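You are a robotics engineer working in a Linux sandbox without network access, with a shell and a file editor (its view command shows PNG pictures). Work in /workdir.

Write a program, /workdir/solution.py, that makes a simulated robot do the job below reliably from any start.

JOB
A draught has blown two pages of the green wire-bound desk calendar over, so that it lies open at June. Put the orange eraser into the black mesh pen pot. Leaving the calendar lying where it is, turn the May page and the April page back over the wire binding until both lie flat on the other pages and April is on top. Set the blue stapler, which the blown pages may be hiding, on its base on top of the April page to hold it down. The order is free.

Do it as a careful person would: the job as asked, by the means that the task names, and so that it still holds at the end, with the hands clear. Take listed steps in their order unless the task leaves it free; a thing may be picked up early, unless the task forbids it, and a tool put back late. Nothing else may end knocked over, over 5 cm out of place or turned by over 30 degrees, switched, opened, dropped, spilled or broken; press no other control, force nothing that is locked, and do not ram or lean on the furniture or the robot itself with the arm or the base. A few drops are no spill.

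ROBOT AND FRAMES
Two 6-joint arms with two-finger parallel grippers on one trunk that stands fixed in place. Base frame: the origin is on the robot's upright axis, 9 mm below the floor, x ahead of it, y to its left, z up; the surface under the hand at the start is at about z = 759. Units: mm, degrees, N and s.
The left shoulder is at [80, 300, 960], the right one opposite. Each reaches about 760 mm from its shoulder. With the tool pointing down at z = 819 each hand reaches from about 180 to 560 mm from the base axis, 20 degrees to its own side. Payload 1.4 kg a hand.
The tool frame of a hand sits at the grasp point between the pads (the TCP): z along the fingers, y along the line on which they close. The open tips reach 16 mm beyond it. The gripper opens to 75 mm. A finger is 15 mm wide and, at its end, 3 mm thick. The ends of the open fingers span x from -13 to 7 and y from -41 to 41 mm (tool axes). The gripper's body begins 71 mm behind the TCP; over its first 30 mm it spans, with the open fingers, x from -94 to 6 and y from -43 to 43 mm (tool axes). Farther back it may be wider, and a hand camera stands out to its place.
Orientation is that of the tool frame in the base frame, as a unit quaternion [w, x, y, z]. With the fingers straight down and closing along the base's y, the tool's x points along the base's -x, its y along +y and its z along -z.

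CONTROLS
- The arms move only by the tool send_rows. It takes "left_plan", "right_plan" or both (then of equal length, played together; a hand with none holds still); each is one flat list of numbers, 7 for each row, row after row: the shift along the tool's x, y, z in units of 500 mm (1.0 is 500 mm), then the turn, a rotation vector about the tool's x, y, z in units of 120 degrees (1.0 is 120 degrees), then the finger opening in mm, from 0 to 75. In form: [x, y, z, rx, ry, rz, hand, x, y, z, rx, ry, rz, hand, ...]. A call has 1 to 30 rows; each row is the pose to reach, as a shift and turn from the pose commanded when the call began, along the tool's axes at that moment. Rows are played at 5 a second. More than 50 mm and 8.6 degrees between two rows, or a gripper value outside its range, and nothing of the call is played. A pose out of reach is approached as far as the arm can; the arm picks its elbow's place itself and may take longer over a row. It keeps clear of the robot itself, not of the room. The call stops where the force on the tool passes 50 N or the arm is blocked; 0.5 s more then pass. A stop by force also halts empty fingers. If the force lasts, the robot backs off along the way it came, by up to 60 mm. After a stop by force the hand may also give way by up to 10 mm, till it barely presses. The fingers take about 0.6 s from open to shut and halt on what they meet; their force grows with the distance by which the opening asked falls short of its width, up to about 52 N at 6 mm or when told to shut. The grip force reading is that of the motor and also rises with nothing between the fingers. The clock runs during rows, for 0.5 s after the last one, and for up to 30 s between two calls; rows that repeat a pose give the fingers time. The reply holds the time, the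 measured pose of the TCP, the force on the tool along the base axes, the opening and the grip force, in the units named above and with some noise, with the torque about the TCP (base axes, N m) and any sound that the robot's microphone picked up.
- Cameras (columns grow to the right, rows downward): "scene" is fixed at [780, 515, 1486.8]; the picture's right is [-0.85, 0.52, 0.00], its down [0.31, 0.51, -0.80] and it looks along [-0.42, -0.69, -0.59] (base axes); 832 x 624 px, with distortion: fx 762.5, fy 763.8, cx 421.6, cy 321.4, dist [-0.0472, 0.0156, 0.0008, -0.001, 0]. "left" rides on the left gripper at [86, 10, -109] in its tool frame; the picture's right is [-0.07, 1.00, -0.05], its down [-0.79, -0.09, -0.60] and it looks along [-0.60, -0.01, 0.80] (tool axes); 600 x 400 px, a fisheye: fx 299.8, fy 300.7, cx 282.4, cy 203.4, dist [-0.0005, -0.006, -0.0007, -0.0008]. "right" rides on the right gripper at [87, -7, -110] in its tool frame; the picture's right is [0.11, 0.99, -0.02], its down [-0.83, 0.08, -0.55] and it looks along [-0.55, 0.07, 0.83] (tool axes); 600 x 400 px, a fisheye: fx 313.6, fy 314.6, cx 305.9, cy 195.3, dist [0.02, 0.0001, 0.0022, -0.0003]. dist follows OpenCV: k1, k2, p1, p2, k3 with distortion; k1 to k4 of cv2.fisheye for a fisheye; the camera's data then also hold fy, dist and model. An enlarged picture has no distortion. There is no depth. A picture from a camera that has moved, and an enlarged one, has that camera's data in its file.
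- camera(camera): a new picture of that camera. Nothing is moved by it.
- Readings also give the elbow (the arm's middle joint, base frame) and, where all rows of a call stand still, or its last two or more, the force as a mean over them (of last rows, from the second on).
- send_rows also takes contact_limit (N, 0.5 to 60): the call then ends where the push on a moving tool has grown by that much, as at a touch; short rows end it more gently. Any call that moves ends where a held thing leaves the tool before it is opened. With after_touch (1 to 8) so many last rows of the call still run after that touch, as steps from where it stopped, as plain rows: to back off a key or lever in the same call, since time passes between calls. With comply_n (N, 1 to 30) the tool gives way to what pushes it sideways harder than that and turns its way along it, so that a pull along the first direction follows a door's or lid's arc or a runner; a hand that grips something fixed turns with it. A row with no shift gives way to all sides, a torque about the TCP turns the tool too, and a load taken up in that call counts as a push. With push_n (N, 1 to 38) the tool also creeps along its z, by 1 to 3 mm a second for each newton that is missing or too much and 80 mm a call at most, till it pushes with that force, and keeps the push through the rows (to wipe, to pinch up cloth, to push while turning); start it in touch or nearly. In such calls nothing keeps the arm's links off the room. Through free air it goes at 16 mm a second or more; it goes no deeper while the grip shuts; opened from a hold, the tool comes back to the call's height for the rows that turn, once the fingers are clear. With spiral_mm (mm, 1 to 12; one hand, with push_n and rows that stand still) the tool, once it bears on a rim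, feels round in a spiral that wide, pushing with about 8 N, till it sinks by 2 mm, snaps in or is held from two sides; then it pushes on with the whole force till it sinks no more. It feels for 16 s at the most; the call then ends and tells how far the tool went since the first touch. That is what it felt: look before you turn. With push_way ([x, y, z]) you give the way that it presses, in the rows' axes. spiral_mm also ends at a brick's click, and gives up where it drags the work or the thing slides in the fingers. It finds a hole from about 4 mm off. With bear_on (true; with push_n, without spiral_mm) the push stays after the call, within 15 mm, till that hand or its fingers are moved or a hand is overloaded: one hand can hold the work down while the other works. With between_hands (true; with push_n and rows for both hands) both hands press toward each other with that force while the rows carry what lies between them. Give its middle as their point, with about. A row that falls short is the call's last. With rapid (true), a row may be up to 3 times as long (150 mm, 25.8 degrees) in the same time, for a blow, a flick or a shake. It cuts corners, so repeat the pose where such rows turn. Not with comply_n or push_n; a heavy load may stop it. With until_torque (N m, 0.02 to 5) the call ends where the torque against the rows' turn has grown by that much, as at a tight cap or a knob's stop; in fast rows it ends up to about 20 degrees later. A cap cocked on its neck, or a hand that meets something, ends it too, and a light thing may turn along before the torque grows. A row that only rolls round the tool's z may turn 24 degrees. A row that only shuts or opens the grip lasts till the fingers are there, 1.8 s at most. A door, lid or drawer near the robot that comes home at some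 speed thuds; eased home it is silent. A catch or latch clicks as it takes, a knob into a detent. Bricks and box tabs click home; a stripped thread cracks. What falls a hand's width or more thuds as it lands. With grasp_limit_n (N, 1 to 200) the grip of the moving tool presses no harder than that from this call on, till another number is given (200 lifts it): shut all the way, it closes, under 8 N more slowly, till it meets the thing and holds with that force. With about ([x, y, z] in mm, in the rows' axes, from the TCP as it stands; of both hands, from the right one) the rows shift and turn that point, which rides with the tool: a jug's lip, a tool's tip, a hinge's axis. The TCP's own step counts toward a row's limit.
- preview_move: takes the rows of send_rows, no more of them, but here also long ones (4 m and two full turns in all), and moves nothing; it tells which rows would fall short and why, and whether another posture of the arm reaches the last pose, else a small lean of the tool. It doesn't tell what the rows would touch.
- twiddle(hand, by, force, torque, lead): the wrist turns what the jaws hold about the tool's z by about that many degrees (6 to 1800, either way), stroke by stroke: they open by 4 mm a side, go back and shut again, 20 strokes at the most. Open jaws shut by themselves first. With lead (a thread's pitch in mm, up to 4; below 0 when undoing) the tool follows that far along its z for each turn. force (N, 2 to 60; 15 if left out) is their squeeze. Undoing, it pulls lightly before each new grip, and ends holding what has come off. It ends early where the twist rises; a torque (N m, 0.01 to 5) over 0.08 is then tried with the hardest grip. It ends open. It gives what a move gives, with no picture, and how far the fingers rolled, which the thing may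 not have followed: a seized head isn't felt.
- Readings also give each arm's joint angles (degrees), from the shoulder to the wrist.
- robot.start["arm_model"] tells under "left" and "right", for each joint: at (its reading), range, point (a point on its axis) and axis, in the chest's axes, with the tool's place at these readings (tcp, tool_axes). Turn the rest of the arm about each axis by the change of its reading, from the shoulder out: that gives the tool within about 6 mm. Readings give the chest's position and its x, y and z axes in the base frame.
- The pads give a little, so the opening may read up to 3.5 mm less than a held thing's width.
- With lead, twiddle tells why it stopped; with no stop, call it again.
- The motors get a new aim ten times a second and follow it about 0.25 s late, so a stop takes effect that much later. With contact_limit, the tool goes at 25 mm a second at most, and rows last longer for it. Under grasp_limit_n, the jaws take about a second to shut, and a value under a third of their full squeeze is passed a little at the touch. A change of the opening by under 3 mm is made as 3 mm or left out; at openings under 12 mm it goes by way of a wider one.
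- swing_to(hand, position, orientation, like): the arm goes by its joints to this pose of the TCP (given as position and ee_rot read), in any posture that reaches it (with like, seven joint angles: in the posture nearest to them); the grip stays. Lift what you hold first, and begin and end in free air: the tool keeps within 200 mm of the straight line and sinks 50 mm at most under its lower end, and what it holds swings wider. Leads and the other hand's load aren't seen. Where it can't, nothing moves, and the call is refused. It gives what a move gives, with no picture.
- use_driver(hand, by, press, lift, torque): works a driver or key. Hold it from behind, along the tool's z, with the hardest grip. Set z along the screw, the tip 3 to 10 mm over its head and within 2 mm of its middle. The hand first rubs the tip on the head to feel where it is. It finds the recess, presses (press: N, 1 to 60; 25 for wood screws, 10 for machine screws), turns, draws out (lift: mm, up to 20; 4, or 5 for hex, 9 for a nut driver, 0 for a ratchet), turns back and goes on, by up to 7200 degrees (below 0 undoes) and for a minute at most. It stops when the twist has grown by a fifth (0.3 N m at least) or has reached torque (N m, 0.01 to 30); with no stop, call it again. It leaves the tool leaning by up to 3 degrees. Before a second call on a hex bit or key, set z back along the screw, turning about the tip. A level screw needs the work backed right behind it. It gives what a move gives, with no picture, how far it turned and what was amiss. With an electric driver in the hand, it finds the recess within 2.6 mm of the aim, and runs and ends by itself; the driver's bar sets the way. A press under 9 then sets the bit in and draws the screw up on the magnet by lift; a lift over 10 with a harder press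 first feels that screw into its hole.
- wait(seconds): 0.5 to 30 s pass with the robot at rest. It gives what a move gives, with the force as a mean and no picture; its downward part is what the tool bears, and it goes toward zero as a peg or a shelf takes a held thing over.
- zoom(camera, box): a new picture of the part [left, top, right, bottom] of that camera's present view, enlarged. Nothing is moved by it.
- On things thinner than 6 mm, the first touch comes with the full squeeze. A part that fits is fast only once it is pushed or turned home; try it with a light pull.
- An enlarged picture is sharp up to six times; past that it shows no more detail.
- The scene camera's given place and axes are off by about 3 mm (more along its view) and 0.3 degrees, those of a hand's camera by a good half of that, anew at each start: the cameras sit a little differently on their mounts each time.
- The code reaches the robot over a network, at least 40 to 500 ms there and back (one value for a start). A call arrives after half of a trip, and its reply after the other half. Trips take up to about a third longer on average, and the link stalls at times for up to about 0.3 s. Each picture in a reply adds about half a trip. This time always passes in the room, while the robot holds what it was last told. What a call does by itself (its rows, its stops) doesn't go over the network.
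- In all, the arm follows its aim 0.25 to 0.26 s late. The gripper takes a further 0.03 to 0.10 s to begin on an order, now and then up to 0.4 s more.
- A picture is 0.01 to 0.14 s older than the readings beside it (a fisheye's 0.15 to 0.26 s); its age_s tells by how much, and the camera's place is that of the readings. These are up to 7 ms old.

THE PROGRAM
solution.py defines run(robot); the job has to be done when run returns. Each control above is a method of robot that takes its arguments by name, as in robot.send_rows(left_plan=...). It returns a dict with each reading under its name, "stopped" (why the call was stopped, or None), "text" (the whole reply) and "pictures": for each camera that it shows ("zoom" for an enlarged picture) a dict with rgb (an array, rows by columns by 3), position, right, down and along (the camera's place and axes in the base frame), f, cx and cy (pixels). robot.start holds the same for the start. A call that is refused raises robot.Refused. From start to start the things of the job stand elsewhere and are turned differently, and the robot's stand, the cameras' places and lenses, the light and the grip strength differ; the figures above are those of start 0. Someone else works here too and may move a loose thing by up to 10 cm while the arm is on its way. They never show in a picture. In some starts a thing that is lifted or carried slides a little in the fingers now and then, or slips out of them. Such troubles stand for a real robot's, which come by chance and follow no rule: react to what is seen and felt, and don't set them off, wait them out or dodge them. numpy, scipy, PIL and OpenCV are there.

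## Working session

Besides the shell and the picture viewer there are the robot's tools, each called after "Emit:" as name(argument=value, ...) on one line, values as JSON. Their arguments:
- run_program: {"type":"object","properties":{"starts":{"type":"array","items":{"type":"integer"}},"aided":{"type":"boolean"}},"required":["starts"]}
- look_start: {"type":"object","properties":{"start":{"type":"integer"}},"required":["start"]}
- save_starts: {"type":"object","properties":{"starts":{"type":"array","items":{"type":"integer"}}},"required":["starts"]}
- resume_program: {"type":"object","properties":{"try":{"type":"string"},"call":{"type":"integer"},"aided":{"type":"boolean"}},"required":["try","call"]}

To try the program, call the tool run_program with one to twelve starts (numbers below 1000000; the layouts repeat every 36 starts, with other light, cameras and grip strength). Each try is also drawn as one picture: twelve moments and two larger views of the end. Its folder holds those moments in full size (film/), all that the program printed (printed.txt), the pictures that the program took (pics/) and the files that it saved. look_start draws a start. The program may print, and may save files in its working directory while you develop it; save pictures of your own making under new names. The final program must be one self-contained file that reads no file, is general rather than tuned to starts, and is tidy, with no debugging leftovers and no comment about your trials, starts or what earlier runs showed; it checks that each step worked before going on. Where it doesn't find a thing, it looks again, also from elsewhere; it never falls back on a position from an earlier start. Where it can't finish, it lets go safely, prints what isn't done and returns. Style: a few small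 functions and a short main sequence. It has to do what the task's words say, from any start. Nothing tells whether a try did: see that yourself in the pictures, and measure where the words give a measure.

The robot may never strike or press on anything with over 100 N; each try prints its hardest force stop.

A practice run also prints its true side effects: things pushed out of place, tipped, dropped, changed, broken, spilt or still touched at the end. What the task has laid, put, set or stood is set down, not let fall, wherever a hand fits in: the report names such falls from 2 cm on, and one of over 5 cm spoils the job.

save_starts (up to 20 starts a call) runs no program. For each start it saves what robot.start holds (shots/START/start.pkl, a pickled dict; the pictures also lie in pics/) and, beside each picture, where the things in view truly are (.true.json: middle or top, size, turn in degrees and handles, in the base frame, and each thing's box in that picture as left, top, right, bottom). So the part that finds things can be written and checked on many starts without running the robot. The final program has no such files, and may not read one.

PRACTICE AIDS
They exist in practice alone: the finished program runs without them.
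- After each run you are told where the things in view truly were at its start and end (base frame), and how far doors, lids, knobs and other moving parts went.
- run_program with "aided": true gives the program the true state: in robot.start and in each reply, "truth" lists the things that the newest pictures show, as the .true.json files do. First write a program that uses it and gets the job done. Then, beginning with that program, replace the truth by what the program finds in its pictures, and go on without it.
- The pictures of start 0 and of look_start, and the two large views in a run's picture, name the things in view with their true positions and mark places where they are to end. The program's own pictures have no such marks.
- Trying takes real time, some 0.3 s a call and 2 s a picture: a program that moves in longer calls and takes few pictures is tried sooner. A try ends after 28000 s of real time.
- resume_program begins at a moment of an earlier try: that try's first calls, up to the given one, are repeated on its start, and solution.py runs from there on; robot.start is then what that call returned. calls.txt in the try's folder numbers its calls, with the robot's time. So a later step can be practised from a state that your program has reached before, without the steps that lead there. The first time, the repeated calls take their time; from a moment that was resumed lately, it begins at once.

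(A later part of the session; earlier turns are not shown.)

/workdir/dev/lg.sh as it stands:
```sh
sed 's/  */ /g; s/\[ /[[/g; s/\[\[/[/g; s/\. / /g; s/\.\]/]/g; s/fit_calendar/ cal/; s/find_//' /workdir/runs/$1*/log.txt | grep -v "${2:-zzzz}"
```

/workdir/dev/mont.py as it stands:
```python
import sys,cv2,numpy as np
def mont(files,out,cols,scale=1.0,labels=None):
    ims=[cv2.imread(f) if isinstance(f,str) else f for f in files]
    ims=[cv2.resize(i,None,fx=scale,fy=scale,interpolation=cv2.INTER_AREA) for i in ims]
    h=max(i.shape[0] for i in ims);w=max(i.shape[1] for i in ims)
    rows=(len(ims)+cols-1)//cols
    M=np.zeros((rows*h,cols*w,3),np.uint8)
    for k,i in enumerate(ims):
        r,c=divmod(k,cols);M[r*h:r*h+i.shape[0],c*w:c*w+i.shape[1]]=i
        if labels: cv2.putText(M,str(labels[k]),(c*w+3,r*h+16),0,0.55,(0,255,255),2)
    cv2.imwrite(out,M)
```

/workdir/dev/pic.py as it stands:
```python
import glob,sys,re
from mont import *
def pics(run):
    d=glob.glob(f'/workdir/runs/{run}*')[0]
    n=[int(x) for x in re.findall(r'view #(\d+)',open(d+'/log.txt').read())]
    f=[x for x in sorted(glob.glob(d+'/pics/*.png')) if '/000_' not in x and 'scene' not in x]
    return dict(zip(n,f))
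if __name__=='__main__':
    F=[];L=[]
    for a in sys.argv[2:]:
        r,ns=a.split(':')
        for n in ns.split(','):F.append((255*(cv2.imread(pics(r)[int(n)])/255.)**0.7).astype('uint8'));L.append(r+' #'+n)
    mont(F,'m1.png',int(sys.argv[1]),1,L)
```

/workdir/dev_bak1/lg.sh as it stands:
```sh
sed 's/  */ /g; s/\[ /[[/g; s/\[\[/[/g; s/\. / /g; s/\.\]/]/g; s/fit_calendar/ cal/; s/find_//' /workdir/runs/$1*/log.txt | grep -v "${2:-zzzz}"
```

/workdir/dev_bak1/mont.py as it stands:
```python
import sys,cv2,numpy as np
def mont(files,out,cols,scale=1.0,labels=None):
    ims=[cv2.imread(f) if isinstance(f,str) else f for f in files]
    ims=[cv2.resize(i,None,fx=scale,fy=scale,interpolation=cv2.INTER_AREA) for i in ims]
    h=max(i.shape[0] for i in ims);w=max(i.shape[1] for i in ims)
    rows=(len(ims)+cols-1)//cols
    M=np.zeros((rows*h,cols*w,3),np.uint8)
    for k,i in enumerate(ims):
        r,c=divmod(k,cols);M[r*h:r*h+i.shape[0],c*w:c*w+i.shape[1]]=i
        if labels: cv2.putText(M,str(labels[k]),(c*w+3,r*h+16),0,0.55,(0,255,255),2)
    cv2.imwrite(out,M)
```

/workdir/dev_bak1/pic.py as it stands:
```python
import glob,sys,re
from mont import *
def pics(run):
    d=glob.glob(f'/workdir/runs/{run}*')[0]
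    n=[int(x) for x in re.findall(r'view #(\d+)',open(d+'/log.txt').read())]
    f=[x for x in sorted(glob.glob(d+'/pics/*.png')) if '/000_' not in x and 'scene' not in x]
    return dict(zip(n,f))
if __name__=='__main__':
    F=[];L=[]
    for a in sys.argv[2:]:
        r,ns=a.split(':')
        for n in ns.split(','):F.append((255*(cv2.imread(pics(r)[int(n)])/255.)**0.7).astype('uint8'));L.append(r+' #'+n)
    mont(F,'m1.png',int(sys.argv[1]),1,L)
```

Emit:
run_program(starts=[216,217,218,219,220,221,222,223,224,225,226,227])

```text
start 216: the program ran to its end; ended at 170 s after 103 calls; force stops 0; side effects: none; picture: runs/019_start216/film.png
truly, at the start (base frame, mm): eraser middle [529.0, -116.0, 775.0], turned -5.0 degrees; pen pot middle [475.0, -262.0, 810.0], turned -95.0 degrees; april page middle [432.0, -37.0, 808.0], turned to 140.9 degrees (shut 0.0, open 335.0); may page middle [432.0, -37.0, 808.0], turned to 140.8 degrees (shut 0.0, open 335.0); stapler middle [395.0, -43.0, 776.0], turned -104.0 degrees; desk calendar middle [567.0, -49.0, 763.0], turned 85.0 degrees; sparkling water bottle middle [575.0, 233.0, 865.0], turned -176.0 degrees; lid middle [575.0, 233.0, 969.0], turned -176.0 degrees; sparkling water bottle middle [642.0, -330.0, 865.0], turned 53.0 degrees; lid middle [642.0, -330.0, 969.0], turned 53.0 degrees; stapler arm middle [394.0, -44.0, 803.0], turned to -0.0 degrees (shut 0.0, open 9.0); hole punch lever middle [526.0, -580.0, 815.0], turned to -0.0 degrees (shut 0.0, open 16.0); june page middle [553.0, -48.0, 768.0], turned to 0.2 degrees (shut 0.0, open 335.0); july page middle [553.0, -48.0, 768.0], turned to 0.2 degrees (shut 0.0, open 335.0); august page middle [553.0, -48.0, 768.0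], turned to 0.1 degrees (shut 0.0, open 335.0); september page middle [553.0, -48.0, 767.0], turned to 0.1 degrees (shut 0.0, open 335.0)
truly, at the end (base frame, mm): eraser middle [476.0, -259.0, 769.0], turned 5.0 degrees; pen pot middle [475.0, -261.0, 810.0], turned -95.0 degrees; april page middle [553.0, -48.0, 768.0], turned to 0.1 degrees (shut 0.0, open 335.0); may page middle [553.0, -48.0, 768.0], turned to 0.1 degrees (shut 0.0, open 335.0); stapler middle [551.0, -50.0, 785.0], turned -96.0 degrees; desk calendar middle [567.0, -49.0, 763.0], turned 85.0 degrees; lid middle [575.0, 233.0, 969.0], turned -176.0 degrees; sparkling water bottle middle [575.0, 233.0, 865.0], turned -176.0 degrees; lid middle [642.0, -330.0, 969.0], turned 53.0 degrees; sparkling water bottle middle [642.0, -330.0, 865.0], turned 53.0 degrees; stapler arm middle [551.0, -52.0, 812.0], turned to -0.0 degrees (shut 0.0, open 9.0)
truly, parts that move: april page turns from 0 (shut) to 335 (open) degrees: 140.9 at the start, 0 to 140.9 on the way, 0.1 at the end; may page turns from 0 (shut) to 335 (open) degrees: 140.8 at the start, 0 to 140.9 on the way, 0.1 at the end; stapler arm turns from 0 (shut) to 9 (open) degrees: -0 at the start, -0 to -0 on the way, -0 at the end; hole punch lever turns from 0 (shut) to 16 (open) degrees: -0 at the start, -0 to -0 on the way, -0 at the end; june page turns from 0 (shut) to 335 (open) degrees: 0.2 at the start, 0 to 0.3 on the way, 0.1 at the end; july page turns from 0 (shut) to 335 (open) degrees: 0.2 at the start, 0 to 0.2 on the way, 0.1 at the end; august page turns from 0 (shut) to 335 (open) degrees: 0.1 at the start, 0 to 0.2 on the way, 0.1 at the end; september page turns from 0 (shut) to 335 (open) degrees: 0.1 at the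 start, 0 to 0.1 on the way, 0 at the end

start 217: the program ran to its end; ended at 148 s after 99 calls; force stops 0; side effects: none; picture: runs/019_start217/film.png
truly, at the start (base frame, mm): eraser middle [556.0, -159.0, 770.0], turned -5.0 degrees; pen pot middle [504.0, -306.0, 804.0], turned -95.0 degrees; april page middle [453.0, -81.0, 795.0], turned to 148.9 degrees (shut 0.0, open 335.0); may page middle [453.0, -81.0, 796.0], turned to 148.8 degrees (shut 0.0, open 335.0); stapler middle [404.0, -76.0, 770.0], turned -105.0 degrees; desk calendar middle [594.0, -92.0, 759.0], turned 85.0 degrees; stapler arm middle [403.0, -77.0, 796.0], turned to -0.0 degrees (shut 0.0, open 9.0); hole punch lever middle [592.0, -517.0, 808.0], turned to -0.0 degrees (shut 0.0, open 16.0); june page middle [580.0, -91.0, 763.0], turned to 0.2 degrees (shut 0.0, open 335.0); july page middle [580.0, -91.0, 763.0], turned to 0.2 degrees (shut 0.0, open 335.0); august page middle [580.0, -91.0, 763.0], turned to 0.1 degrees (shut 0.0, open 335.0); september page middle [580.0, -91.0, 762.0], turned to 0.1 degrees (shut 0.0, open 335.0); october page middle [580.0, -91.0, 762.0], turned to 0.1 degrees (shut 0.0, open 335.0); november page middle [580.0, -91.0, 762.0], turned to 0.0 degrees (shut 0.0, open 335.0); december page middle [580.0, -91.0, 761.0], turned to -0.0 degrees (shut 0.0, open 335.0); calendar stand middle [596.0, -92.0, 757.0], turned to -0.0 degrees (shut 0.0, open 24.0)
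truly, at the end (base frame, mm): eraser middle [507.0, -301.0, 771.0], turned 177.0 degrees; pen pot middle [506.0, -309.0, 804.0], turned -94.0 degrees; april page middle [583.0, -87.0, 764.0], turned to 0.1 degrees (shut 0.0, open 335.0); may page middle [583.0, -87.0, 764.0], turned to 0.1 degrees (shut 0.0, open 335.0); stapler middle [585.0, -86.0, 780.0], turned -116.0 degrees; desk calendar middle [597.0, -88.0, 759.0], turned 85.0 degrees; stapler arm middle [585.0, -87.0, 805.0], turned to -0.0 degrees (shut 0.0, open 9.0)
truly, parts that move: april page turns from 0 (shut) to 335 (open) degrees: 148.9 at the start, 0 to 149.7 on the way, 0.1 at the end; may page turns from 0 (shut) to 335 (open) degrees: 148.8 at the start, 0 to 149.6 on the way, 0.1 at the end; stapler arm turns from 0 (shut) to 9 (open) degrees: -0 at the start, -0 to -0 on the way, -0 at the end; hole punch lever turns from 0 (shut) to 16 (open) degrees: -0 at the start, -0 to -0 on the way, -0 at the end; june page turns from 0 (shut) to 335 (open) degrees: 0.2 at the start, 0 to 0.3 on the way, 0.1 at the end; july page turns from 0 (shut) to 335 (open) degrees: 0.2 at the start, 0 to 0.2 on the way, 0.1 at the end; august page turns from 0 (shut) to 335 (open) degrees: 0.1 at the start, 0 to 0.2 on the way, 0.1 at the end; september page turns from 0 (shut) to 335 (open) degrees: 0.1 at the start, 0 to 0.1 on the way, 0 at the end

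start 218: the program ran to its end; ended at 206 s after 106 calls; force stops 0; side effects: none; picture: runs/019_start218/film.png
truly, at the start (base frame, mm): eraser middle [610.0, 58.0, 770.0], turned 3.0 degrees; pen pot middle [578.0, -94.0, 804.0], turned -87.0 degrees; april page middle [497.0, 122.0, 794.0], turned to 150.4 degrees (shut 0.0, open 335.0); may page middle [498.0, 122.0, 794.0], turned to 150.3 degrees (shut 0.0, open 335.0); stapler middle [446.0, 127.0, 771.0], turned -91.0 degrees; desk calendar middle [639.0, 129.0, 759.0], turned 93.0 degrees; stapler arm middle [446.0, 126.0, 797.0], turned to -0.0 degrees (shut 0.0, open 9.0); pen middle [489.0, -539.0, 759.0], turned -7.0 degrees; hole punch lever middle [686.0, -338.0, 809.0], turned to -0.0 degrees (shut 0.0, open 16.0); june page middle [626.0, 129.0, 763.0], turned to 0.2 degrees (shut 0.0, open 335.0); july page middle [626.0, 129.0, 763.0], turned to 0.2 degrees (shut 0.0, open 335.0); august page middle [626.0, 129.0, 763.0], turned to 0.1 degrees (shut 0.0, open 335.0); september page middle [626.0, 129.0, 762.0], turned to 0.1 degrees (shut 0.0, open 335.0); pen middle [451.0, -586.0, 759.0], turned 8.0 degrees; hole punch middle [691.0, -330.0, 772.0], turned -30.0 degrees; calendar stand middle [642.0, 129.0, 757.0], turned to -0.0 degrees (shut 0.0, open 24.0)
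truly, at the end (base frame, mm): eraser middle [580.0, -89.0, 764.0], turned -30.0 degrees; pen pot middle [577.0, -94.0, 804.0], turned -87.0 degrees; april page middle [626.0, 129.0, 763.0], turned to 0.1 degrees (shut 0.0, open 335.0); stapler middle [628.0, 108.0, 780.0], turned -56.0 degrees; desk calendar middle [640.0, 129.0, 758.0], turned 93.0 degrees; pen middle [489.0, -539.0, 759.0], turned -7.0 degrees; pen middle [451.0, -586.0, 759.0], turned 8.0 degrees
truly, parts that move: april page turns from 0 (shut) to 335 (open) degrees: 150.4 at the start, 0.1 to 150.4 on the way, 0.1 at the end; may page turns from 0 (shut) to 335 (open) degrees: 150.3 at the start, 0.1 to 150.4 on the way, 0.1 at the end; stapler arm turns from 0 (shut) to 9 (open) degrees: -0 at the start, -0 to -0 on the way, -0 at the end; hole punch lever turns from 0 (shut) to 16 (open) degrees: -0 at the start, -0 to -0 on the way, -0 at the end; june page turns from 0 (shut) to 335 (open) degrees: 0.2 at the start, 0.1 to 0.3 on the way, 0.1 at the end; july page turns from 0 (shut) to 335 (open) degrees: 0.2 at the start, 0.1 to 0.2 on the way, 0.1 at the end; august page turns from 0 (shut) to 335 (open) degrees: 0.1 at the start, 0.1 to 0.2 on the way, 0.1 at the end; september page turns from 0 (shut) to 335 (open) degrees: 0.1 at the start, 0 to 0.1 on the way, 0 at the end

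start 219: the program ran to its end; ended at 633 s after 329 calls; force stops 0; side effects: none; picture: runs/019_start219/film.png
truly, at the start (base frame, mm): eraser middle [458.0, -34.0, 768.0], turned -3.0 degrees; pen pot middle [410.0, -182.0, 802.0], turned -93.0 degrees; april page middle [355.0, 41.0, 798.0], turned to 144.2 degrees (shut 0.0, open 335.0); may page middle [356.0, 41.0, 798.0], turned to 144.2 degrees (shut 0.0, open 335.0); stapler middle [320.0, 38.0, 768.0], turned -104.0 degrees; desk calendar middle [494.0, 34.0, 757.0], turned 87.0 degrees; hole punch lever middle [459.0, -411.0, 806.0], turned to -0.0 degrees (shut 0.0, open 16.0); hole punch middle [467.0, -415.0, 770.0], turned -117.0 degrees; stapler arm middle [320.0, 37.0, 792.0], turned to -0.0 degrees (shut 0.0, open 9.0); june page middle [480.0, 35.0, 761.0], turned to 0.2 degrees (shut 0.0, open 335.0); july page middle [480.0, 35.0, 761.0], turned to 0.2 degrees (shut 0.0, open 335.0); august page middle [480.0, 35.0, 761.0], turned to 0.1 degrees (shut 0.0, open 335.0); september page middle [480.0, 35.0, 760.0], turned to 0.1 degrees (shut 0.0, open 335.0); october page middle [480.0, 35.0, 760.0], turned to 0.1 degrees (shut 0.0, open 335.0); november page middle [480.0, 35.0, 760.0], turned to 0.0 degrees (shut 0.0, open 335.0); december page middle [480.0, 35.0, 759.0], turned to -0.0 degrees (shut 0.0, open 335.0)
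truly, at the end (base frame, mm): eraser middle [469.0, -32.0, 768.0], turned -2.0 degrees; pen pot middle [410.0, -182.0, 802.0], turned -93.0 degrees; april page middle [356.0, 38.0, 797.0], turned to 144.6 degrees (shut 0.0, open 335.0); may page middle [356.0, 38.0, 798.0], turned to 144.6 degrees (shut 0.0, open 335.0); stapler middle [320.0, 38.0, 768.0], turned -104.0 degrees; desk calendar middle [495.0, 32.0, 757.0], turned 88.0 degrees; hole punch lever middle [459.0, -411.0, 806.0], turned to -0.0 degrees (shut 0.0, open 16.0); stapler arm middle [320.0, 37.0, 792.0], turned to -0.0 degrees (shut 0.0, open 9.0); hole punch middle [467.0, -415.0, 770.0], turned -117.0 degrees; pen middle [279.0, -616.0, 757.0], turned -13.0 degrees; june page middle [481.0, 33.0, 761.0], turned to 0.2 degrees (shut 0.0, open 335.0); july page middle [481.0, 33.0, 761.0], turned to 0.2 degrees (shut 0.0, open 335.0); august page middle [481.0, 33.0, 761.0], turned to 0.1 degrees (shut 0.0, open 335.0); september page middle [481.0, 33.0, 760.0], turned to 0.1 degrees (shut 0.0, open 335.0); october page middle [481.0, 33.0, 760.0], turned to 0.1 degrees (shut 0.0, open 335.0); november page middle [481.0, 33.0, 760.0], turned to 0.0 degrees (shut 0.0, open 335.0)
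truly, parts that move: april page turns from 0 (shut) to 335 (open) degrees: 144.2 at the start, 144.2 to 144.7 on the way, 144.6 at the end; may page turns from 0 (shut) to 335 (open) degrees: 144.2 at the start, 144.2 to 144.7 on the way, 144.6 at the end; hole punch lever turns from 0 (shut) to 16 (open) degrees: -0 at the start, -0 to -0 on the way, -0 at the end; stapler arm turns from 0 (shut) to 9 (open) degrees: -0 at the start, -0 to -0 on the way, -0 at the end; june page turns from 0 (shut) to 335 (open) degrees: 0.2 at the start, 0.1 to 0.3 on the way, 0.2 at the end; july page turns from 0 (shut) to 335 (open) degrees: 0.2 at the start, 0.1 to 0.2 on the way, 0.2 at the end; august page turns from 0 (shut) to 335 (open) degrees: 0.1 at the start, 0 to 0.2 on the way, 0.1 at the end; september page turns from 0 (shut) to 335 (open) degrees: 0.1 at the start, 0 to 0.1 on the way, 0.1 at the end
stuck: the pot is not where it was seen
stuck: the pot is not where it was seen
stuck: the pot is not where it was seen
stuck: the pot is not where it was seen
stuck: the pot is not where it was seen
Not done: eraser into the pen pot; pages turned back to April; stapler set on the April page (the pot is not where it was seen).

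start 220: the program ran to its end; ended at 190 s after 113 calls; force stops 0; side effects: none; picture: runs/019_start220/film.png
truly, at the start (base frame, mm): eraser middle [616.0, 45.0, 775.0], turned 4.0 degrees; pen pot middle [586.0, -107.0, 805.0], turned -86.0 degrees; april page middle [506.0, 108.0, 805.0], turned to 144.2 degrees (shut 0.0, open 335.0); may page middle [506.0, 108.0, 806.0], turned to 144.2 degrees (shut 0.0, open 335.0); stapler middle [474.0, 103.0, 777.0], turned -70.0 degrees; desk calendar middle [644.0, 117.0, 764.0], turned 94.0 degrees; glue stick middle [530.0, -303.0, 808.0], turned -88.0 degrees; lid middle [571.0, 325.0, 913.0], turned -103.0 degrees; coffee jar middle [571.0, 325.0, 841.0], turned -103.0 degrees; stapler arm middle [474.0, 101.0, 803.0], turned to -0.0 degrees (shut 0.0, open 9.0); hole punch lever middle [664.0, -367.0, 815.0], turned to -0.0 degrees (shut 0.0, open 16.0); pen middle [506.0, -553.0, 765.0], turned -6.0 degrees; hole punch middle [669.0, -358.0, 778.0], turned -32.0 degrees; june page middle [630.0, 117.0, 769.0], turned to 0.2 degrees (shut 0.0, open 335.0); july page middle [630.0, 117.0, 769.0], turned to 0.2 degrees (shut 0.0, open 335.0); august page middle [630.0, 117.0, 768.0], turned to 0.1 degrees (shut 0.0, open 335.0)
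truly, at the end (base frame, mm): eraser middle [587.0, -109.0, 769.0], turned 3.0 degrees; pen pot middle [586.0, -107.0, 805.0], turned -86.0 degrees; april page middle [632.0, 115.0, 769.0], turned to 0.1 degrees (shut 0.0, open 335.0); may page middle [632.0, 115.0, 769.0], turned to 0.1 degrees (shut 0.0, open 335.0); stapler middle [637.0, 88.0, 786.0], turned -57.0 degrees; desk calendar middle [645.0, 116.0, 764.0], turned 94.0 degrees; lid middle [571.0, 325.0, 913.0], turned -103.0 degrees; glue stick middle [530.0, -303.0, 808.0], turned -88.0 degrees; coffee jar middle [571.0, 325.0, 841.0], turned -103.0 degrees; pen middle [506.0, -553.0, 765.0], turned -6.0 degrees
truly, parts that move: april page turns from 0 (shut) to 335 (open) degrees: 144.2 at the start, 0.1 to 144.3 on the way, 0.1 at the end; may page turns from 0 (shut) to 335 (open) degrees: 144.2 at the start, 0.1 to 144.2 on the way, 0.1 at the end; stapler arm turns from 0 (shut) to 9 (open) degrees: -0 at the start, -0 to 0.2 on the way, -0 at the end; hole punch lever turns from 0 (shut) to 16 (open) degrees: -0 at the start, -0 to -0 on the way, -0 at the end; june page turns from 0 (shut) to 335 (open) degrees: 0.2 at the start, 0 to 0.3 on the way, 0.1 at the end; july page turns from 0 (shut) to 335 (open) degrees: 0.2 at the start, 0 to 0.2 on the way, 0.1 at the end; august page turns from 0 (shut) to 335 (open) degrees: 0.1 at the start, 0 to 0.2 on the way, 0 at the end; september page turns from 0 (shut) to 335 (open) degrees: 0.1 at the start, 0 to 0.1 on the way, 0 at the end

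start 221: the program ran to its end; ended at 209 s after 124 calls; force stops 0; side effects: none; picture: runs/019_start221/film.png
truly, at the start (base frame, mm): eraser middle [537.0, -61.0, 772.0], turned -4.0 degrees; pen pot middle [486.0, -208.0, 805.0], turned -94.0 degrees; april page middle [437.0, 16.0, 802.0], turned to 144.1 degrees (shut 0.0, open 335.0); may page middle [437.0, 16.0, 802.0], turned to 144.0 degrees (shut 0.0, open 335.0); stapler middle [401.0, 29.0, 774.0], turned -96.0 degrees; desk calendar middle [575.0, 6.0, 761.0], turned 86.0 degrees; glue bottle middle [669.0, -283.0, 844.0], turned -147.0 degrees; stapler arm middle [401.0, 27.0, 800.0], turned to -0.0 degrees (shut 0.0, open 9.0); hole punch lever middle [634.0, -454.0, 813.0], turned to -0.0 degrees (shut 0.0, open 16.0); hole punch middle [644.0, -453.0, 775.0], turned -86.0 degrees; june page middle [561.0, 7.0, 766.0], turned to 0.2 degrees (shut 0.0, open 335.0); july page middle [561.0, 7.0, 765.0], turned to 0.2 degrees (shut 0.0, open 335.0); august page middle [561.0, 7.0, 765.0], turned to 0.1 degrees (shut 0.0, open 335.0); september page middle [561.0, 7.0, 765.0], turned to 0.1 degrees (shut 0.0, open 335.0); october page middle [561.0, 7.0, 764.0], turned to 0.1 degrees (shut 0.0, open 335.0); november page middle [561.0, 7.0, 764.0], turned to 0.0 degrees (shut 0.0, open 335.0)
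truly, at the end (base frame, mm): eraser middle [489.0, -208.0, 766.0], turned -126.0 degrees; pen pot middle [486.0, -208.0, 805.0], turned -94.0 degrees; april page middle [561.0, 8.0, 766.0], turned to 0.1 degrees (shut 0.0, open 335.0); may page middle [561.0, 8.0, 766.0], turned to 0.1 degrees (shut 0.0, open 335.0); stapler middle [561.0, 5.0, 783.0], turned -126.0 degrees; desk calendar middle [575.0, 7.0, 761.0], turned 86.0 degrees; pen middle [344.0, -639.0, 762.0], turned -14.0 degrees
truly, parts that move: april page turns from 0 (shut) to 335 (open) degrees: 144.1 at the start, 0.1 to 144.2 on the way, 0.1 at the end; may page turns from 0 (shut) to 335 (open) degrees: 144 at the start, 0.1 to 144.1 on the way, 0.1 at the end; stapler arm turns from 0 (shut) to 9 (open) degrees: -0 at the start, -0 to -0 on the way, -0 at the end; hole punch lever turns from 0 (shut) to 16 (open) degrees: -0 at the start, -0 to -0 on the way, -0 at the end; june page turns from 0 (shut) to 335 (open) degrees: 0.2 at the start, 0.1 to 0.3 on the way, 0.1 at the end; july page turns from 0 (shut) to 335 (open) degrees: 0.2 at the start, 0 to 0.2 on the way, 0.1 at the end; august page turns from 0 (shut) to 335 (open) degrees: 0.1 at the start, 0 to 0.2 on the way, 0.1 at the end; september page turns from 0 (shut) to 335 (open) degrees: 0.1 at the start, 0 to 0.1 on the way, 0 at the end
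stuck: the fingers missed the eraser

start 222: the program ran to its end; ended at 224 s after 111 calls; force stops 0; side effects: none; picture: runs/019_start222/film.png
truly, at the start (base frame, mm): eraser middle [587.0, 56.0, 758.0], turned -1.0 degrees; pen pot middle [544.0, -93.0, 793.0], turned -91.0 degrees; april page middle [481.0, 128.0, 786.0], turned to 146.1 degrees (shut 0.0, open 335.0); may page middle [481.0, 128.0, 786.0], turned to 146.0 degrees (shut 0.0, open 335.0); stapler middle [448.0, 119.0, 758.0], turned -77.0 degrees; desk calendar middle [620.0, 126.0, 746.0], turned 89.0 degrees; glue bottle middle [548.0, -266.0, 829.0], turned 152.0 degrees; hole punch lever middle [594.0, -382.0, 799.0], turned to -0.0 degrees (shut 0.0, open 16.0); lid middle [447.0, 339.0, 952.0], turned 54.0 degrees; hole punch middle [604.0, -381.0, 761.0], turned -83.0 degrees; pen middle [427.0, -531.0, 747.0], turned -11.0 degrees; pen middle [387.0, -576.0, 747.0], turned 4.0 degrees; sparkling water bottle middle [447.0, 339.0, 848.0], turned 54.0 degrees; stapler arm middle [448.0, 118.0, 784.0], turned to -0.0 degrees (shut 0.0, open 9.0); highlighter middle [402.0, -649.0, 751.0], turned 24.0 degrees; sticky notes middle [608.0, -639.0, 747.0], turned 126.0 degrees
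truly, at the end (base frame, mm): eraser middle [540.0, -87.0, 752.0], turned 31.0 degrees; pen pot middle [543.0, -93.0, 793.0], turned -91.0 degrees; april page middle [606.0, 126.0, 751.0], turned to 0.1 degrees (shut 0.0, open 335.0); stapler middle [604.0, 121.0, 768.0], turned -60.0 degrees; desk calendar middle [620.0, 126.0, 746.0], turned 89.0 degrees; lid middle [447.0, 339.0, 952.0], turned 54.0 degrees; sparkling water bottle middle [447.0, 339.0, 848.0], turned 54.0 degrees; glue bottle middle [548.0, -266.0, 829.0], turned 152.0 degrees; pen middle [427.0, -531.0, 747.0], turned -11.0 degrees; hole punch lever middle [594.0, -382.0, 799.0], turned to -0.0 degrees (shut 0.0, open 16.0); pen middle [387.0, -576.0, 747.0], turned 4.0 degrees; stapler arm middle [605.0, 119.0, 794.0], turned to -0.0 degrees (shut 0.0, open 9.0); hole punch middle [604.0, -381.0, 761.0], turned -83.0 degrees
truly, parts that move: april page turns from 0 (shut) to 335 (open) degrees: 146.1 at the start, 0 to 146.2 on the way, 0.1 at the end; may page turns from 0 (shut) to 335 (open) degrees: 146 at the start, 0 to 146.1 on the way, 0.1 at the end; hole punch lever turns from 0 (shut) to 16 (open) degrees: -0 at the start, -0 to -0 on the way, -0 at the end; stapler arm turns from 0 (shut) to 9 (open) degrees: -0 at the start, -0 to 0.3 on the way, -0 at the end; june page turns from 0 (shut) to 335 (open) degrees: 0.2 at the start, -0 to 0.3 on the way, 0.1 at the end; july page turns from 0 (shut) to 335 (open) degrees: 0.2 at the start, 0 to 0.2 on the way, 0.1 at the end; september page turns from 0 (shut) to 335 (open) degrees: 0.1 at the start, -0 to 0.1 on the way, 0 at the end; calendar stand turns from 0 (shut) to 24 (open) degrees: -0 at the start, -0 to -0 on the way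, -0 at the end

start 223: the program ran to its end; ended at 161 s after 99 calls; force stops 0; side effects: none; picture: runs/019_start223/film.png
truly, at the start (base frame, mm): eraser middle [515.0, -80.0, 768.0], turned 1.0 degrees; pen pot middle [476.0, -231.0, 802.0], turned -89.0 degrees; april page middle [403.0, -11.0, 790.0], turned to 152.7 degrees (shut 0.0, open 335.0); may page middle [403.0, -11.0, 790.0], turned to 152.7 degrees (shut 0.0, open 335.0); stapler middle [356.0, -4.0, 769.0], turned -80.0 degrees; desk calendar middle [546.0, -10.0, 757.0], turned 91.0 degrees; glue stick middle [595.0, -358.0, 801.0], turned 162.0 degrees; hole punch lever middle [524.0, -478.0, 811.0], turned to -0.0 degrees (shut 0.0, open 16.0); sparkling water bottle middle [641.0, 262.0, 859.0], turned -58.0 degrees; lid middle [641.0, 262.0, 963.0], turned -58.0 degrees; hole punch middle [535.0, -479.0, 772.0], turned -97.0 degrees; stapler arm middle [356.0, -5.0, 794.0], turned to -0.0 degrees (shut 0.0, open 9.0); june page middle [532.0, -10.0, 762.0], turned to 0.2 degrees (shut 0.0, open 335.0); july page middle [532.0, -10.0, 762.0], turned to 0.2 degrees (shut 0.0, open 335.0); august page middle [532.0, -10.0, 762.0], turned to 0.1 degrees (shut 0.0, open 335.0); september page middle [532.0, -10.0, 761.0], turned to 0.1 degrees (shut 0.0, open 335.0)
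truly, at the end (base frame, mm): eraser middle [482.0, -234.0, 768.0], turned 168.0 degrees; pen pot middle [479.0, -231.0, 802.0], turned -90.0 degrees; april page middle [533.0, -11.0, 762.0], turned to 0.1 degrees (shut 0.0, open 335.0); may page middle [533.0, -11.0, 762.0], turned to 0.1 degrees (shut 0.0, open 335.0); stapler middle [535.0, -11.0, 778.0], turned -91.0 degrees; desk calendar middle [547.0, -11.0, 757.0], turned 91.0 degrees; lid middle [641.0, 262.0, 963.0], turned -58.0 degrees; hole punch lever middle [524.0, -478.0, 811.0], turned to -0.0 degrees (shut 0.0, open 16.0); glue stick middle [595.0, -358.0, 801.0], turned 162.0 degrees; sparkling water bottle middle [641.0, 262.0, 859.0], turned -58.0 degrees; hole punch middle [535.0, -479.0, 772.0], turned -97.0 degrees; stapler arm middle [536.0, -13.0, 803.0], turned to -0.0 degrees (shut 0.0, open 9.0)
truly, parts that move: april page turns from 0 (shut) to 335 (open) degrees: 152.7 at the start, 0 to 152.8 on the way, 0.1 at the end; may page turns from 0 (shut) to 335 (open) degrees: 152.7 at the start, 0 to 152.8 on the way, 0.1 at the end; hole punch lever turns from 0 (shut) to 16 (open) degrees: -0 at the start, -0 to -0 on the way, -0 at the end; stapler arm turns from 0 (shut) to 9 (open) degrees: -0 at the start, -0 to -0 on the way, -0 at the end; june page turns from 0 (shut) to 335 (open) degrees: 0.2 at the start, 0 to 0.3 on the way, 0.1 at the end; july page turns from 0 (shut) to 335 (open) degrees: 0.2 at the start, 0 to 0.2 on the way, 0.1 at the end; august page turns from 0 (shut) to 335 (open) degrees: 0.1 at the start, 0 to 0.2 on the way, 0.1 at the end; september page turns from 0 (shut) to 335 (open) degrees: 0.1 at the start, 0 to 0.1 on the way, 0 at the end

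start 224: the program ran to its end; ended at 213 s after 132 calls; force stops 0; side effects: none; picture: runs/019_start224/film.png
truly, at the start (base frame, mm): eraser middle [589.0, -27.0, 758.0], turned -7.0 degrees; pen pot middle [532.0, -172.0, 788.0], turned -97.0 degrees; april page middle [489.0, 55.0, 784.0], turned to 148.9 degrees (shut 0.0, open 335.0); may page middle [489.0, 55.0, 784.0], turned to 148.8 degrees (shut 0.0, open 335.0); stapler middle [459.0, 52.0, 757.0], turned -88.0 degrees; desk calendar middle [629.0, 39.0, 747.0], turned 83.0 degrees; lid middle [449.0, 314.0, 953.0], turned -138.0 degrees; sparkling water bottle middle [449.0, 314.0, 849.0], turned -138.0 degrees; stapler arm middle [460.0, 50.0, 781.0], turned to -0.0 degrees (shut 0.0, open 9.0); glue bottle middle [436.0, -356.0, 830.0], turned 9.0 degrees; lid middle [661.0, 307.0, 896.0], turned 124.0 degrees; june page middle [615.0, 40.0, 752.0], turned to 0.2 degrees (shut 0.0, open 335.0); july page middle [615.0, 40.0, 752.0], turned to 0.2 degrees (shut 0.0, open 335.0); august page middle [615.0, 40.0, 751.0], turned to 0.1 degrees (shut 0.0, open 335.0); september page middle [615.0, 40.0, 751.0], turned to 0.1 degrees (shut 0.0, open 335.0); october page middle [615.0, 40.0, 751.0], turned to 0.1 degrees (shut 0.0, open 335.0)
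truly, at the end (base frame, mm): eraser middle [531.0, -172.0, 752.0], turned -6.0 degrees; pen pot middle [530.0, -171.0, 789.0], turned -97.0 degrees; april page middle [617.0, 40.0, 752.0], turned to 0.2 degrees (shut 0.0, open 335.0); may page middle [617.0, 40.0, 752.0], turned to 0.2 degrees (shut 0.0, open 335.0); stapler middle [611.0, 45.0, 767.0], turned -126.0 degrees; desk calendar middle [631.0, 39.0, 747.0], turned 83.0 degrees; lid middle [449.0, 314.0, 953.0], turned -138.0 degrees; sparkling water bottle middle [449.0, 314.0, 849.0], turned -138.0 degrees; glue bottle middle [436.0, -356.0, 830.0], turned 9.0 degrees; lid middle [661.0, 307.0, 896.0], turned 124.0 degrees; pen middle [372.0, -596.0, 748.0], turned -17.0 degrees; pen middle [327.0, -636.0, 748.0], turned -2.0 degrees; coffee jar middle [661.0, 307.0, 824.0], turned 124.0 degrees
truly, parts that move: april page turns from 0 (shut) to 335 (open) degrees: 148.9 at the start, 0.1 to 149 on the way, 0.2 at the end; may page turns from 0 (shut) to 335 (open) degrees: 148.8 at the start, 0 to 149 on the way, 0.2 at the end; stapler arm turns from 0 (shut) to 9 (open) degrees: -0 at the start, -0 to -0 on the way, -0 at the end; june page turns from 0 (shut) to 335 (open) degrees: 0.2 at the start, 0 to 0.3 on the way, 0.1 at the end; july page turns from 0 (shut) to 335 (open) degrees: 0.2 at the start, 0 to 0.2 on the way, 0.1 at the end; august page turns from 0 (shut) to 335 (open) degrees: 0.1 at the start, 0 to 0.2 on the way, 0.1 at the end; september page turns from 0 (shut) to 335 (open) degrees: 0.1 at the start, 0 to 0.1 on the way, 0.1 at the end; october page turns from 0 (shut) to 335 (open) degrees: 0.1 at the start, 0 to 0.1 on the way, 0 at the end
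stuck: the fingers missed the eraser

start 225: the program ran to its end; ended at 201 s after 124 calls; force stops 0; side effects: none; picture: runs/019_start225/film.png
truly, at the start (base frame, mm): eraser middle [606.0, -112.0, 755.0], turned -6.0 degrees; pen pot middle [550.0, -256.0, 786.0], turned -96.0 degrees; april page middle [506.0, -31.0, 784.0], turned to 146.3 degrees (shut 0.0, open 335.0); may page middle [507.0, -31.0, 784.0], turned to 146.3 degrees (shut 0.0, open 335.0); stapler middle [476.0, -31.0, 756.0], turned -80.0 degrees; desk calendar middle [646.0, -45.0, 745.0], turned 84.0 degrees; stapler arm middle [476.0, -32.0, 781.0], turned to -0.0 degrees (shut 0.0, open 9.0)
truly, at the end (base frame, mm): eraser middle [561.0, -250.0, 774.0], turned -90.0 degrees; pen pot middle [550.0, -256.0, 786.0], turned -96.0 degrees; april page middle [632.0, -44.0, 750.0], turned to 0.1 degrees (shut 0.0, open 335.0); may page middle [632.0, -44.0, 750.0], turned to 0.1 degrees (shut 0.0, open 335.0); stapler middle [636.0, -44.0, 766.0], turned -126.0 degrees; desk calendar middle [646.0, -45.0, 745.0], turned 84.0 degrees; hole punch lever middle [581.0, -478.0, 797.0], turned to -0.0 degrees (shut 0.0, open 16.0); hole punch middle [586.0, -487.0, 759.0], turned -149.0 degrees
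truly, parts that move: april page turns from 0 (shut) to 335 (open) degrees: 146.3 at the start, 0.1 to 146.4 on the way, 0.1 at the end; may page turns from 0 (shut) to 335 (open) degrees: 146.3 at the start, 0.1 to 146.4 on the way, 0.1 at the end; stapler arm turns from 0 (shut) to 9 (open) degrees: -0 at the start, -0 to -0 on the way, -0 at the end; june page turns from 0 (shut) to 335 (open) degrees: 0.2 at the start, 0.1 to 0.3 on the way, 0.1 at the end; july page turns from 0 (shut) to 335 (open) degrees: 0.2 at the start, 0.1 to 0.2 on the way, 0.1 at the end; august page turns from 0 (shut) to 335 (open) degrees: 0.1 at the start, 0.1 to 0.2 on the way, 0.1 at the end; september page turns from 0 (shut) to 335 (open) degrees: 0.1 at the start, 0 to 0.1 on the way, 0.1 at the end; october page turns from 0 (shut) to 335 (open) degrees: 0.1 at the start, 0 to 0.1 on the way, 0 at the end
stuck: the fingers missed the eraser

start 226: the program ran to its end; ended at 310 s after 162 calls; force stops 0; side effects: none; picture: runs/019_start226/film.png
truly, at the start (base frame, mm): eraser middle [448.0, -21.0, 755.0], turned -6.0 degrees; pen pot middle [391.0, -166.0, 786.0], turned -96.0 degrees; april page middle [348.0, 60.0, 783.0], turned to 147.4 degrees (shut 0.0, open 335.0); may page middle [348.0, 60.0, 783.0], turned to 147.3 degrees (shut 0.0, open 335.0); stapler middle [307.0, 57.0, 757.0], turned -99.0 degrees; desk calendar middle [488.0, 45.0, 745.0], turned 84.0 degrees; stapler arm middle [307.0, 55.0, 783.0], turned to -0.0 degrees (shut 0.0, open 9.0); hole punch lever middle [494.0, -410.0, 794.0], turned to -0.0 degrees (shut 0.0, open 16.0); pen middle [234.0, -591.0, 745.0], turned -16.0 degrees; pen middle [189.0,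 -631.0, 745.0], turned -1.0 degrees; june page middle [474.0, 46.0, 750.0], turned to 0.2 degrees (shut 0.0, open 335.0); hole punch middle [502.0, -405.0, 758.0], turned -56.0 degrees; highlighter middle [256.0, -675.0, 749.0], turned 35.0 degrees; calendar stand middle [490.0, 45.0, 743.0], turned to -0.0 degrees (shut 0.0, open 24.0); glue stick middle [569.0, 292.0, 789.0], turned -165.0 degrees; sticky notes middle [383.0, -711.0, 746.0], turned -124.0 degrees
truly, at the end (base frame, mm): eraser middle [396.0, -167.0, 750.0], turned -128.0 degrees; pen pot middle [391.0, -165.0, 786.0], turned -96.0 degrees; april page middle [474.0, 46.0, 750.0], turned to 0.1 degrees (shut 0.0, open 335.0); may page middle [474.0, 46.0, 750.0], turned to 0.1 degrees (shut 0.0, open 335.0); stapler middle [471.0, 57.0, 766.0], turned -97.0 degrees; desk calendar middle [488.0, 45.0, 745.0], turned 84.0 degrees; hole punch lever middle [494.0, -410.0, 794.0], turned to -0.0 degrees (shut 0.0, open 16.0); hole punch middle [502.0, -405.0, 758.0], turned -56.0 degrees; glue stick middle [569.0, 292.0, 789.0], turned -165.0 degrees; stapler arm middle [472.0, 56.0, 792.0], turned to -0.0 degrees (shut 0.0, open 9.0); pen middle [234.0, -591.0, 745.0], turned -16.0 degrees; june page middle [474.0, 46.0, 749.0], turned to 0.1 degrees (shut 0.0, open 335.0); calendar stand middle [490.0, 45.0, 743.0], turned to -0.0 degrees (shut 0.0, open 24.0); pen middle [189.0, -631.0, 745.0], turned -1.0 degrees
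truly, parts that move: april page turns from 0 (shut) to 335 (open) degrees: 147.4 at the start, 0.1 to 147.4 on the way, 0.1 at the end; may page turns from 0 (shut) to 335 (open) degrees: 147.3 at the start, 0.1 to 147.4 on the way, 0.1 at the end; stapler arm turns from 0 (shut) to 9 (open) degrees: -0 at the start, -0 to -0 on the way, -0 at the end; hole punch lever turns from 0 (shut) to 16 (open) degrees: -0 at the start, -0 to -0 on the way, -0 at the end; june page turns from 0 (shut) to 335 (open) degrees: 0.2 at the start, 0 to 0.3 on the way, 0.1 at the end; calendar stand turns from 0 (shut) to 24 (open) degrees: -0 at the start, -0 to -0 on the way, -0 at the end; cable flap turns from 0 (shut) to 105 (open) degrees: 101.2 at the start, 101.2 to 101.2 on the way, 101.2 at the end; july page turns from 0 (shut) to 335 (open) degrees: 0.2 at the start, 0 to 0.2 on the way, 0.1 at the end
stuck: the fingers missed the eraser
stuck: the right arm stopped: stopped in row 6 (right hand): the held thing left the tool; the commanded pose is now the measured one

start 227: the program ran to its end; ended at 205 s after 157 calls; force stops 0; side effects: eraser is still touched; picture: runs/019_start227/film.png
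truly, at the start (base frame, mm): eraser middle [577.0, -64.0, 774.0], turned 4.0 degrees; pen pot middle [548.0, -216.0, 808.0], turned -86.0 degrees; april page middle [462.0, -2.0, 796.0], turned to 151.9 degrees (shut 0.0, open 335.0); may page middle [462.0, -1.0, 796.0], turned to 151.8 degrees (shut 0.0, open 335.0); stapler middle [416.0, 1.0, 774.0], turned -74.0 degrees; desk calendar middle [605.0, 8.0, 763.0], turned 94.0 degrees; stapler arm middle [417.0, 0.0, 800.0], turned to -0.0 degrees (shut 0.0, open 9.0); hole punch lever middle [652.0, -504.0, 813.0], turned to -0.0 degrees (shut 0.0, open 16.0); hole punch middle [661.0, -501.0, 776.0], turned -75.0 degrees; glue bottle middle [742.0, 244.0, 846.0], turned 54.0 degrees; june page middle [591.0, 7.0, 767.0], turned to 0.2 degrees (shut 0.0, open 335.0); july page middle [591.0, 7.0, 767.0], turned to 0.2 degrees (shut 0.0, open 335.0); august page middle [591.0, 7.0, 767.0], turned to 0.1 degrees (shut 0.0, open 335.0); september page middle [591.0, 7.0, 766.0], turned to 0.1 degrees (shut 0.0, open 335.0); october page middle [591.0, 7.0, 766.0], turned to 0.1 degrees (shut 0.0, open 335.0); november page middle [591.0, 7.0, 766.0], turned to 0.0 degrees (shut 0.0, open 335.0)
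truly, at the end (base frame, mm): eraser middle [265.0, -291.0, 1012.0], turned 0.0 degrees; pen pot middle [548.0, -216.0, 808.0], turned -86.0 degrees; april page middle [463.0, -1.0, 796.0], turned to 152.1 degrees (shut 0.0, open 335.0); may page middle [463.0, -1.0, 796.0], turned to 152.1 degrees (shut 0.0, open 335.0); stapler middle [416.0, 1.0, 774.0], turned -74.0 degrees; desk calendar middle [605.0, 9.0, 763.0], turned 94.0 degrees; stapler arm middle [417.0, 0.0, 800.0], turned to -0.0 degrees (shut 0.0, open 9.0)
truly, parts that move: april page turns from 0 (shut) to 335 (open) degrees: 151.9 at the start, 151.9 to 152.2 on the way, 152.1 at the end; may page turns from 0 (shut) to 335 (open) degrees: 151.8 at the start, 151.8 to 152.2 on the way, 152.1 at the end; stapler arm turns from 0 (shut) to 9 (open) degrees: -0 at the start, -0 to -0 on the way, -0 at the end; hole punch lever turns from 0 (shut) to 16 (open) degrees: -0 at the start, -0 to -0 on the way, -0 at the end; june page turns from 0 (shut) to 335 (open) degrees: 0.2 at the start, 0.1 to 0.3 on the way, 0.3 at the end; july page turns from 0 (shut) to 335 (open) degrees: 0.2 at the start, 0.1 to 0.2 on the way, 0.2 at the end; august page turns from 0 (shut) to 335 (open) degrees: 0.1 at the start, 0.1 to 0.2 on the way, 0.2 at the end; september page turns from 0 (shut) to 335 (open) degrees: 0.1 at the start, 0 to 0.1 on the way, 0.1 at the end
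stuck: the fingers missed the eraser
stuck: the right arm stopped: stopped in row 1 (right hand): the held thing left the tool; the commanded pose is now the measured one
stuck: the eraser is not to be seen
stuck: the eraser is not to be seen
stuck: the eraser is not to be seen
Not done: eraser into the pen pot; pages turned back to April; stapler set on the April page (the eraser is not to be seen).
```

```bash
cd /workdir/dev; sh lg.sh 019_start219 "cal \|calendar\|rank" | sed -n 8,30p | cut -c1-110; for r in 221 224 225 226 227; do echo == $r; sh lg.sh 019_start$r | grep "eraser hand\|STUCK\|grip (0, 25\| > " | head -12| cut -c1-150; done
```

```text
eraser scene [49 -69 4] y3 [64 23 12] 0.90
view #19 right [13 -91 153] yaw30 lean15 q[33 35 70 65 91 7]
eraser hand [52 -69 4] y-1 [63 22 12] 0.92
grip (56,) -> 55.9 at [13 -93 153] yaw30 lean15
view #24 right [48 -69 94] yaw-1 lean20 q[34 43 70 54 101 38]
eraser hand [50 -69 4] y0 [65 23 13] 0.96
settle [61 -69 6] yaw0 lean20 err [0.5 -0.4 -0.7] trim [-2 -2.1 -6.6]
grip (0, 25) -> 21.8 at [62 -69 5] yaw1 lean21
view #36 right [14 -214 155] yaw1 lean54 q[27 -4 136 2 112 19]
pot hand None
view #40 right [-28 -228 188] yaw15 lean15 q[18 11 96 63 91 8]
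pot hand [9 -220 -6] y0 [83 83 101] 0.66
view #44 right [13 -221 156] yaw0 lean54 q[26 -5 137 3 112 19]
pot hand None
view #48 right [-30 -231 189] yaw15 lean15 q[18 11 96 63 91 8]
pot hand [9 -221 -6] y0 [82 82 100] 0.67
view #52 right [14 -222 156] yaw0 lean54 q[26 -4 137 2 112 18]
pot hand None
view #56 right [-29 -231 188] yaw15 lean15 q[18 12 96 63 91 7]
pot hand [9 -220 -6] y0 [82 82 100] 0.66
view #60 right [14 -221 156] yaw0 lean54 q[26 -4 136 2 112 19]
pot hand None
view #64 right [-30 -231 189] yaw15 lean15 q[18 11 96 63 91 8]
== 221
eraser hand [52 -69 4] y-1 [62 22 12] 0.93
eraser hand [51 -70 4] y0 [64 23 12] 0.95
grip (0, 25) -> 0.0 at [61 -70 6] yaw0 lean21
!! STUCK in stow_eraser the fingers missed the eraser
eraser hand [129 -35 4] y1 [61 22 12] 0.89
eraser hand [131 -37 4] y0 [61 21 12] 0.94
eraser hand [129 -35 4] y-1 [61 21 12] 0.93
grip (0, 25) -> 21.0 at [124 -32 9] yaw19 lean35
== 224
eraser hand [53 -68 4] y-1 [59 21 11] 0.87
eraser hand [54 -69 4] y-0 [58 21 11] 0.89
eraser hand [55 -67 4] y-0 [58 20 11] 0.91
grip (0, 25) -> 0.0 at [47 -67 9] yaw29 lean45
!! STUCK in stow_eraser the fingers missed the eraser
eraser hand [101 5 4] y3 [57 20 11] 0.92
eraser hand [104 1 4] y3 [56 20 11] 0.92
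grip (0, 25) -> 19.7 at [101 1 7] yaw43 lean45
== 225
eraser hand [53 -69 4] y0 [59 21 11] 0.90
eraser hand [53 -68 4] y0 [58 21 11] 0.90
grip (0, 25) -> 8.4 at [45 -68 10] yaw30 lean40
!! STUCK in stow_eraser the fingers missed the eraser
eraser hand [72 -54 4] y35 [60 21 12] 0.90
eraser hand [71 -56 4] y32 [62 22 12] 0.97
grip (0, 25) -> 19.5 at [67 -59 10] yaw42 lean40
== 226
eraser hand [54 -67 4] y2 [59 21 11] 0.91
eraser hand [52 -69 4] y-1 [60 21 12] 0.87
grip (0, 25) -> 0.0 at [62 -69 4] yaw-1 lean20
!! STUCK in stow_eraser the fingers missed the eraser
eraser hand [116 -53 4] y0 [58 20 11] 0.90
eraser hand [118 -54 4] y1 [58 20 11] 0.91
eraser hand [113 -53 4] y3 [61 22 12] 0.95
grip (0, 25) -> 19.7 at [108 -53 7] yaw3 lean31
 > 65 stopped in row 6 (right hand): the held thing left the tool; the commanded pose is now the measured one
!! STUCK in stow_eraser the right arm stopped: stopped in row 6 (right hand): the held thing left the tool; the commanded pose is now the measured one
eraser hand [99 -60 4] y3 [58 21 11] 0.91
eraser hand [97 -60 4] y4 [60 21 12] 0.94
== 227
eraser hand [52 -70 4] y-1 [63 22 12] 0.90
eraser hand [52 -70 4] y-2 [62 22 12] 0.89
grip (0, 25) -> 0.0 at [64 -72 7] yaw8 lean26
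!! STUCK in stow_eraser the fingers missed the eraser
eraser hand [112 -61 4] y-6 [61 22 12] 0.82
eraser hand [112 -62 4] y-1 [62 22 12] 0.89
eraser hand [110 -61 4] y0 [62 22 12] 0.93
 > 61 stopped in row 1 (right hand): the held thing left the tool; the commanded pose is now the measured one
!! STUCK in grip the right arm stopped: stopped in row 1 (right hand): the held thing left the tool; the commanded pose is now the measured one
eraser hand None
eraser hand None
eraser hand None
```

```bash
cd /workdir/dev; ls ../runs/019_start227; sed -n 56,66p ../runs/019_start227/calls.txt | cut -c1-200; sh lg.sh 019_start227 "cal \|calendar\|rank" | sed -n 14,40p | cut -c1-130;  sh lg.sh 019_start225 "cal \|calendar\|rank" | sed -n 12,20p | cut -c1-130; sed -n 58,68p ../runs/019_start226/calls.txt | cut -c1-200; python3 pic.py 2 019_start219:36,40
```

```text
calls.txt
film
film.png
log.txt
pics
printed.txt
solution.py
56 76.5 s preview_move
57 77.9 s send_rows
58 79.3 s send_rows
59 80.7 s send_rows
60 81.5 s send_rows
61 83.5 s send_rows
62 85.2 s send_rows
63 85.4 s preview_move
64 89.2 s send_rows
65 90.2 s wait
66 90.3 s camera
settle [62 -70 7] yaw8 lean25 err [1.8 1.3 -0.4] trim [-1.6 -3.5 -5.5]
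grip (0, 25) -> 0.0 at [64 -72 7] yaw8 lean26
!! STUCK in stow_eraser the fingers missed the eraser
let_go ====== done
view #38 right [-95 -101 181] yaw15 lean15 q[28 30 70 66 92 7]
raised_page_angle 151.25
view #42 right [-44 -161 148] yaw0 lean15 q[18 38 65 64 93 12]
pot hand [10 -221 -6] y0 [82 82 100] 0.86
eraser_in_pot False
view #46 right [-6 -20 132] yaw15 lean30 q[33 44 61 46 97 11]
eraser hand [112 -61 4] y-6 [61 22 12] 0.82
view #50 right [40 -78 144] yaw15 lean30 q[25 49 51 51 93 4]
eraser hand [112 -62 4] y-1 [62 22 12] 0.89
grip (56,) -> 56.4 at [39 -78 143] yaw15 lean30
view #55 right [80 -69 93] yaw19 lean36 q[24 56 52 38 91 0]
eraser hand [110 -61 4] y0 [62 22 12] 0.93
settle [103 -61 8] yaw20 lean35 err [0.4 1.2 1.2] trim [2 -0.2 -3.3]
 > 61 stopped in row 1 (right hand): the held thing left the tool; the commanded pose is now the measured one
!! STUCK in grip the right arm stopped: stopped in row 1 (right hand): the held thing left the tool; the commanded pose is now the
let_go ====== done
view #66 right [-92 -110 181] yaw30 lean15 q[27 31 69 66 88 -8]
raised_page_angle 152.0
view #70 right [-42 -172 146] yaw16 lean15 q[17 38 66 62 89 -4]
pot hand [9 -222 -6] y0 [82 82 100] 0.84
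eraser_in_pot False
view #74 right [3 -38 133] yaw30 lean30 q[29 44 62 45 88 -5]
eraser hand None
view #25 right [20 -87 76] yaw30 lean39 q[19 38 92 10 88 -5]
eraser hand [53 -68 4] y0 [58 21 11] 0.90
settle [45 -69 8] yaw30 lean40 err [0.6 -0.9 0.5] trim [0.8 2.9 -2 ]
grip (0, 25) -> 8.4 at [45 -68 10] yaw30 lean40
!! STUCK in stow_eraser the fingers missed the eraser
grip (33.4,) -> 33.8 at [45 -68 10] yaw30 lean40
let_go ====== done
view #38 right [-94 -111 178] yaw30 lean14 q[23 30 73 62 90 -2]
raised_page_angle 146.25
58 110.4 s preview_move
59 112.3 s send_rows
60 114.2 s send_rows
61 116.0 s send_rows
62 117.2 s send_rows
63 118.5 s send_rows
64 121.5 s send_rows
65 124.3 s send_rows
66 126.4 s send_rows
67 127.0 s preview_move
68 131.0 s send_rows
```

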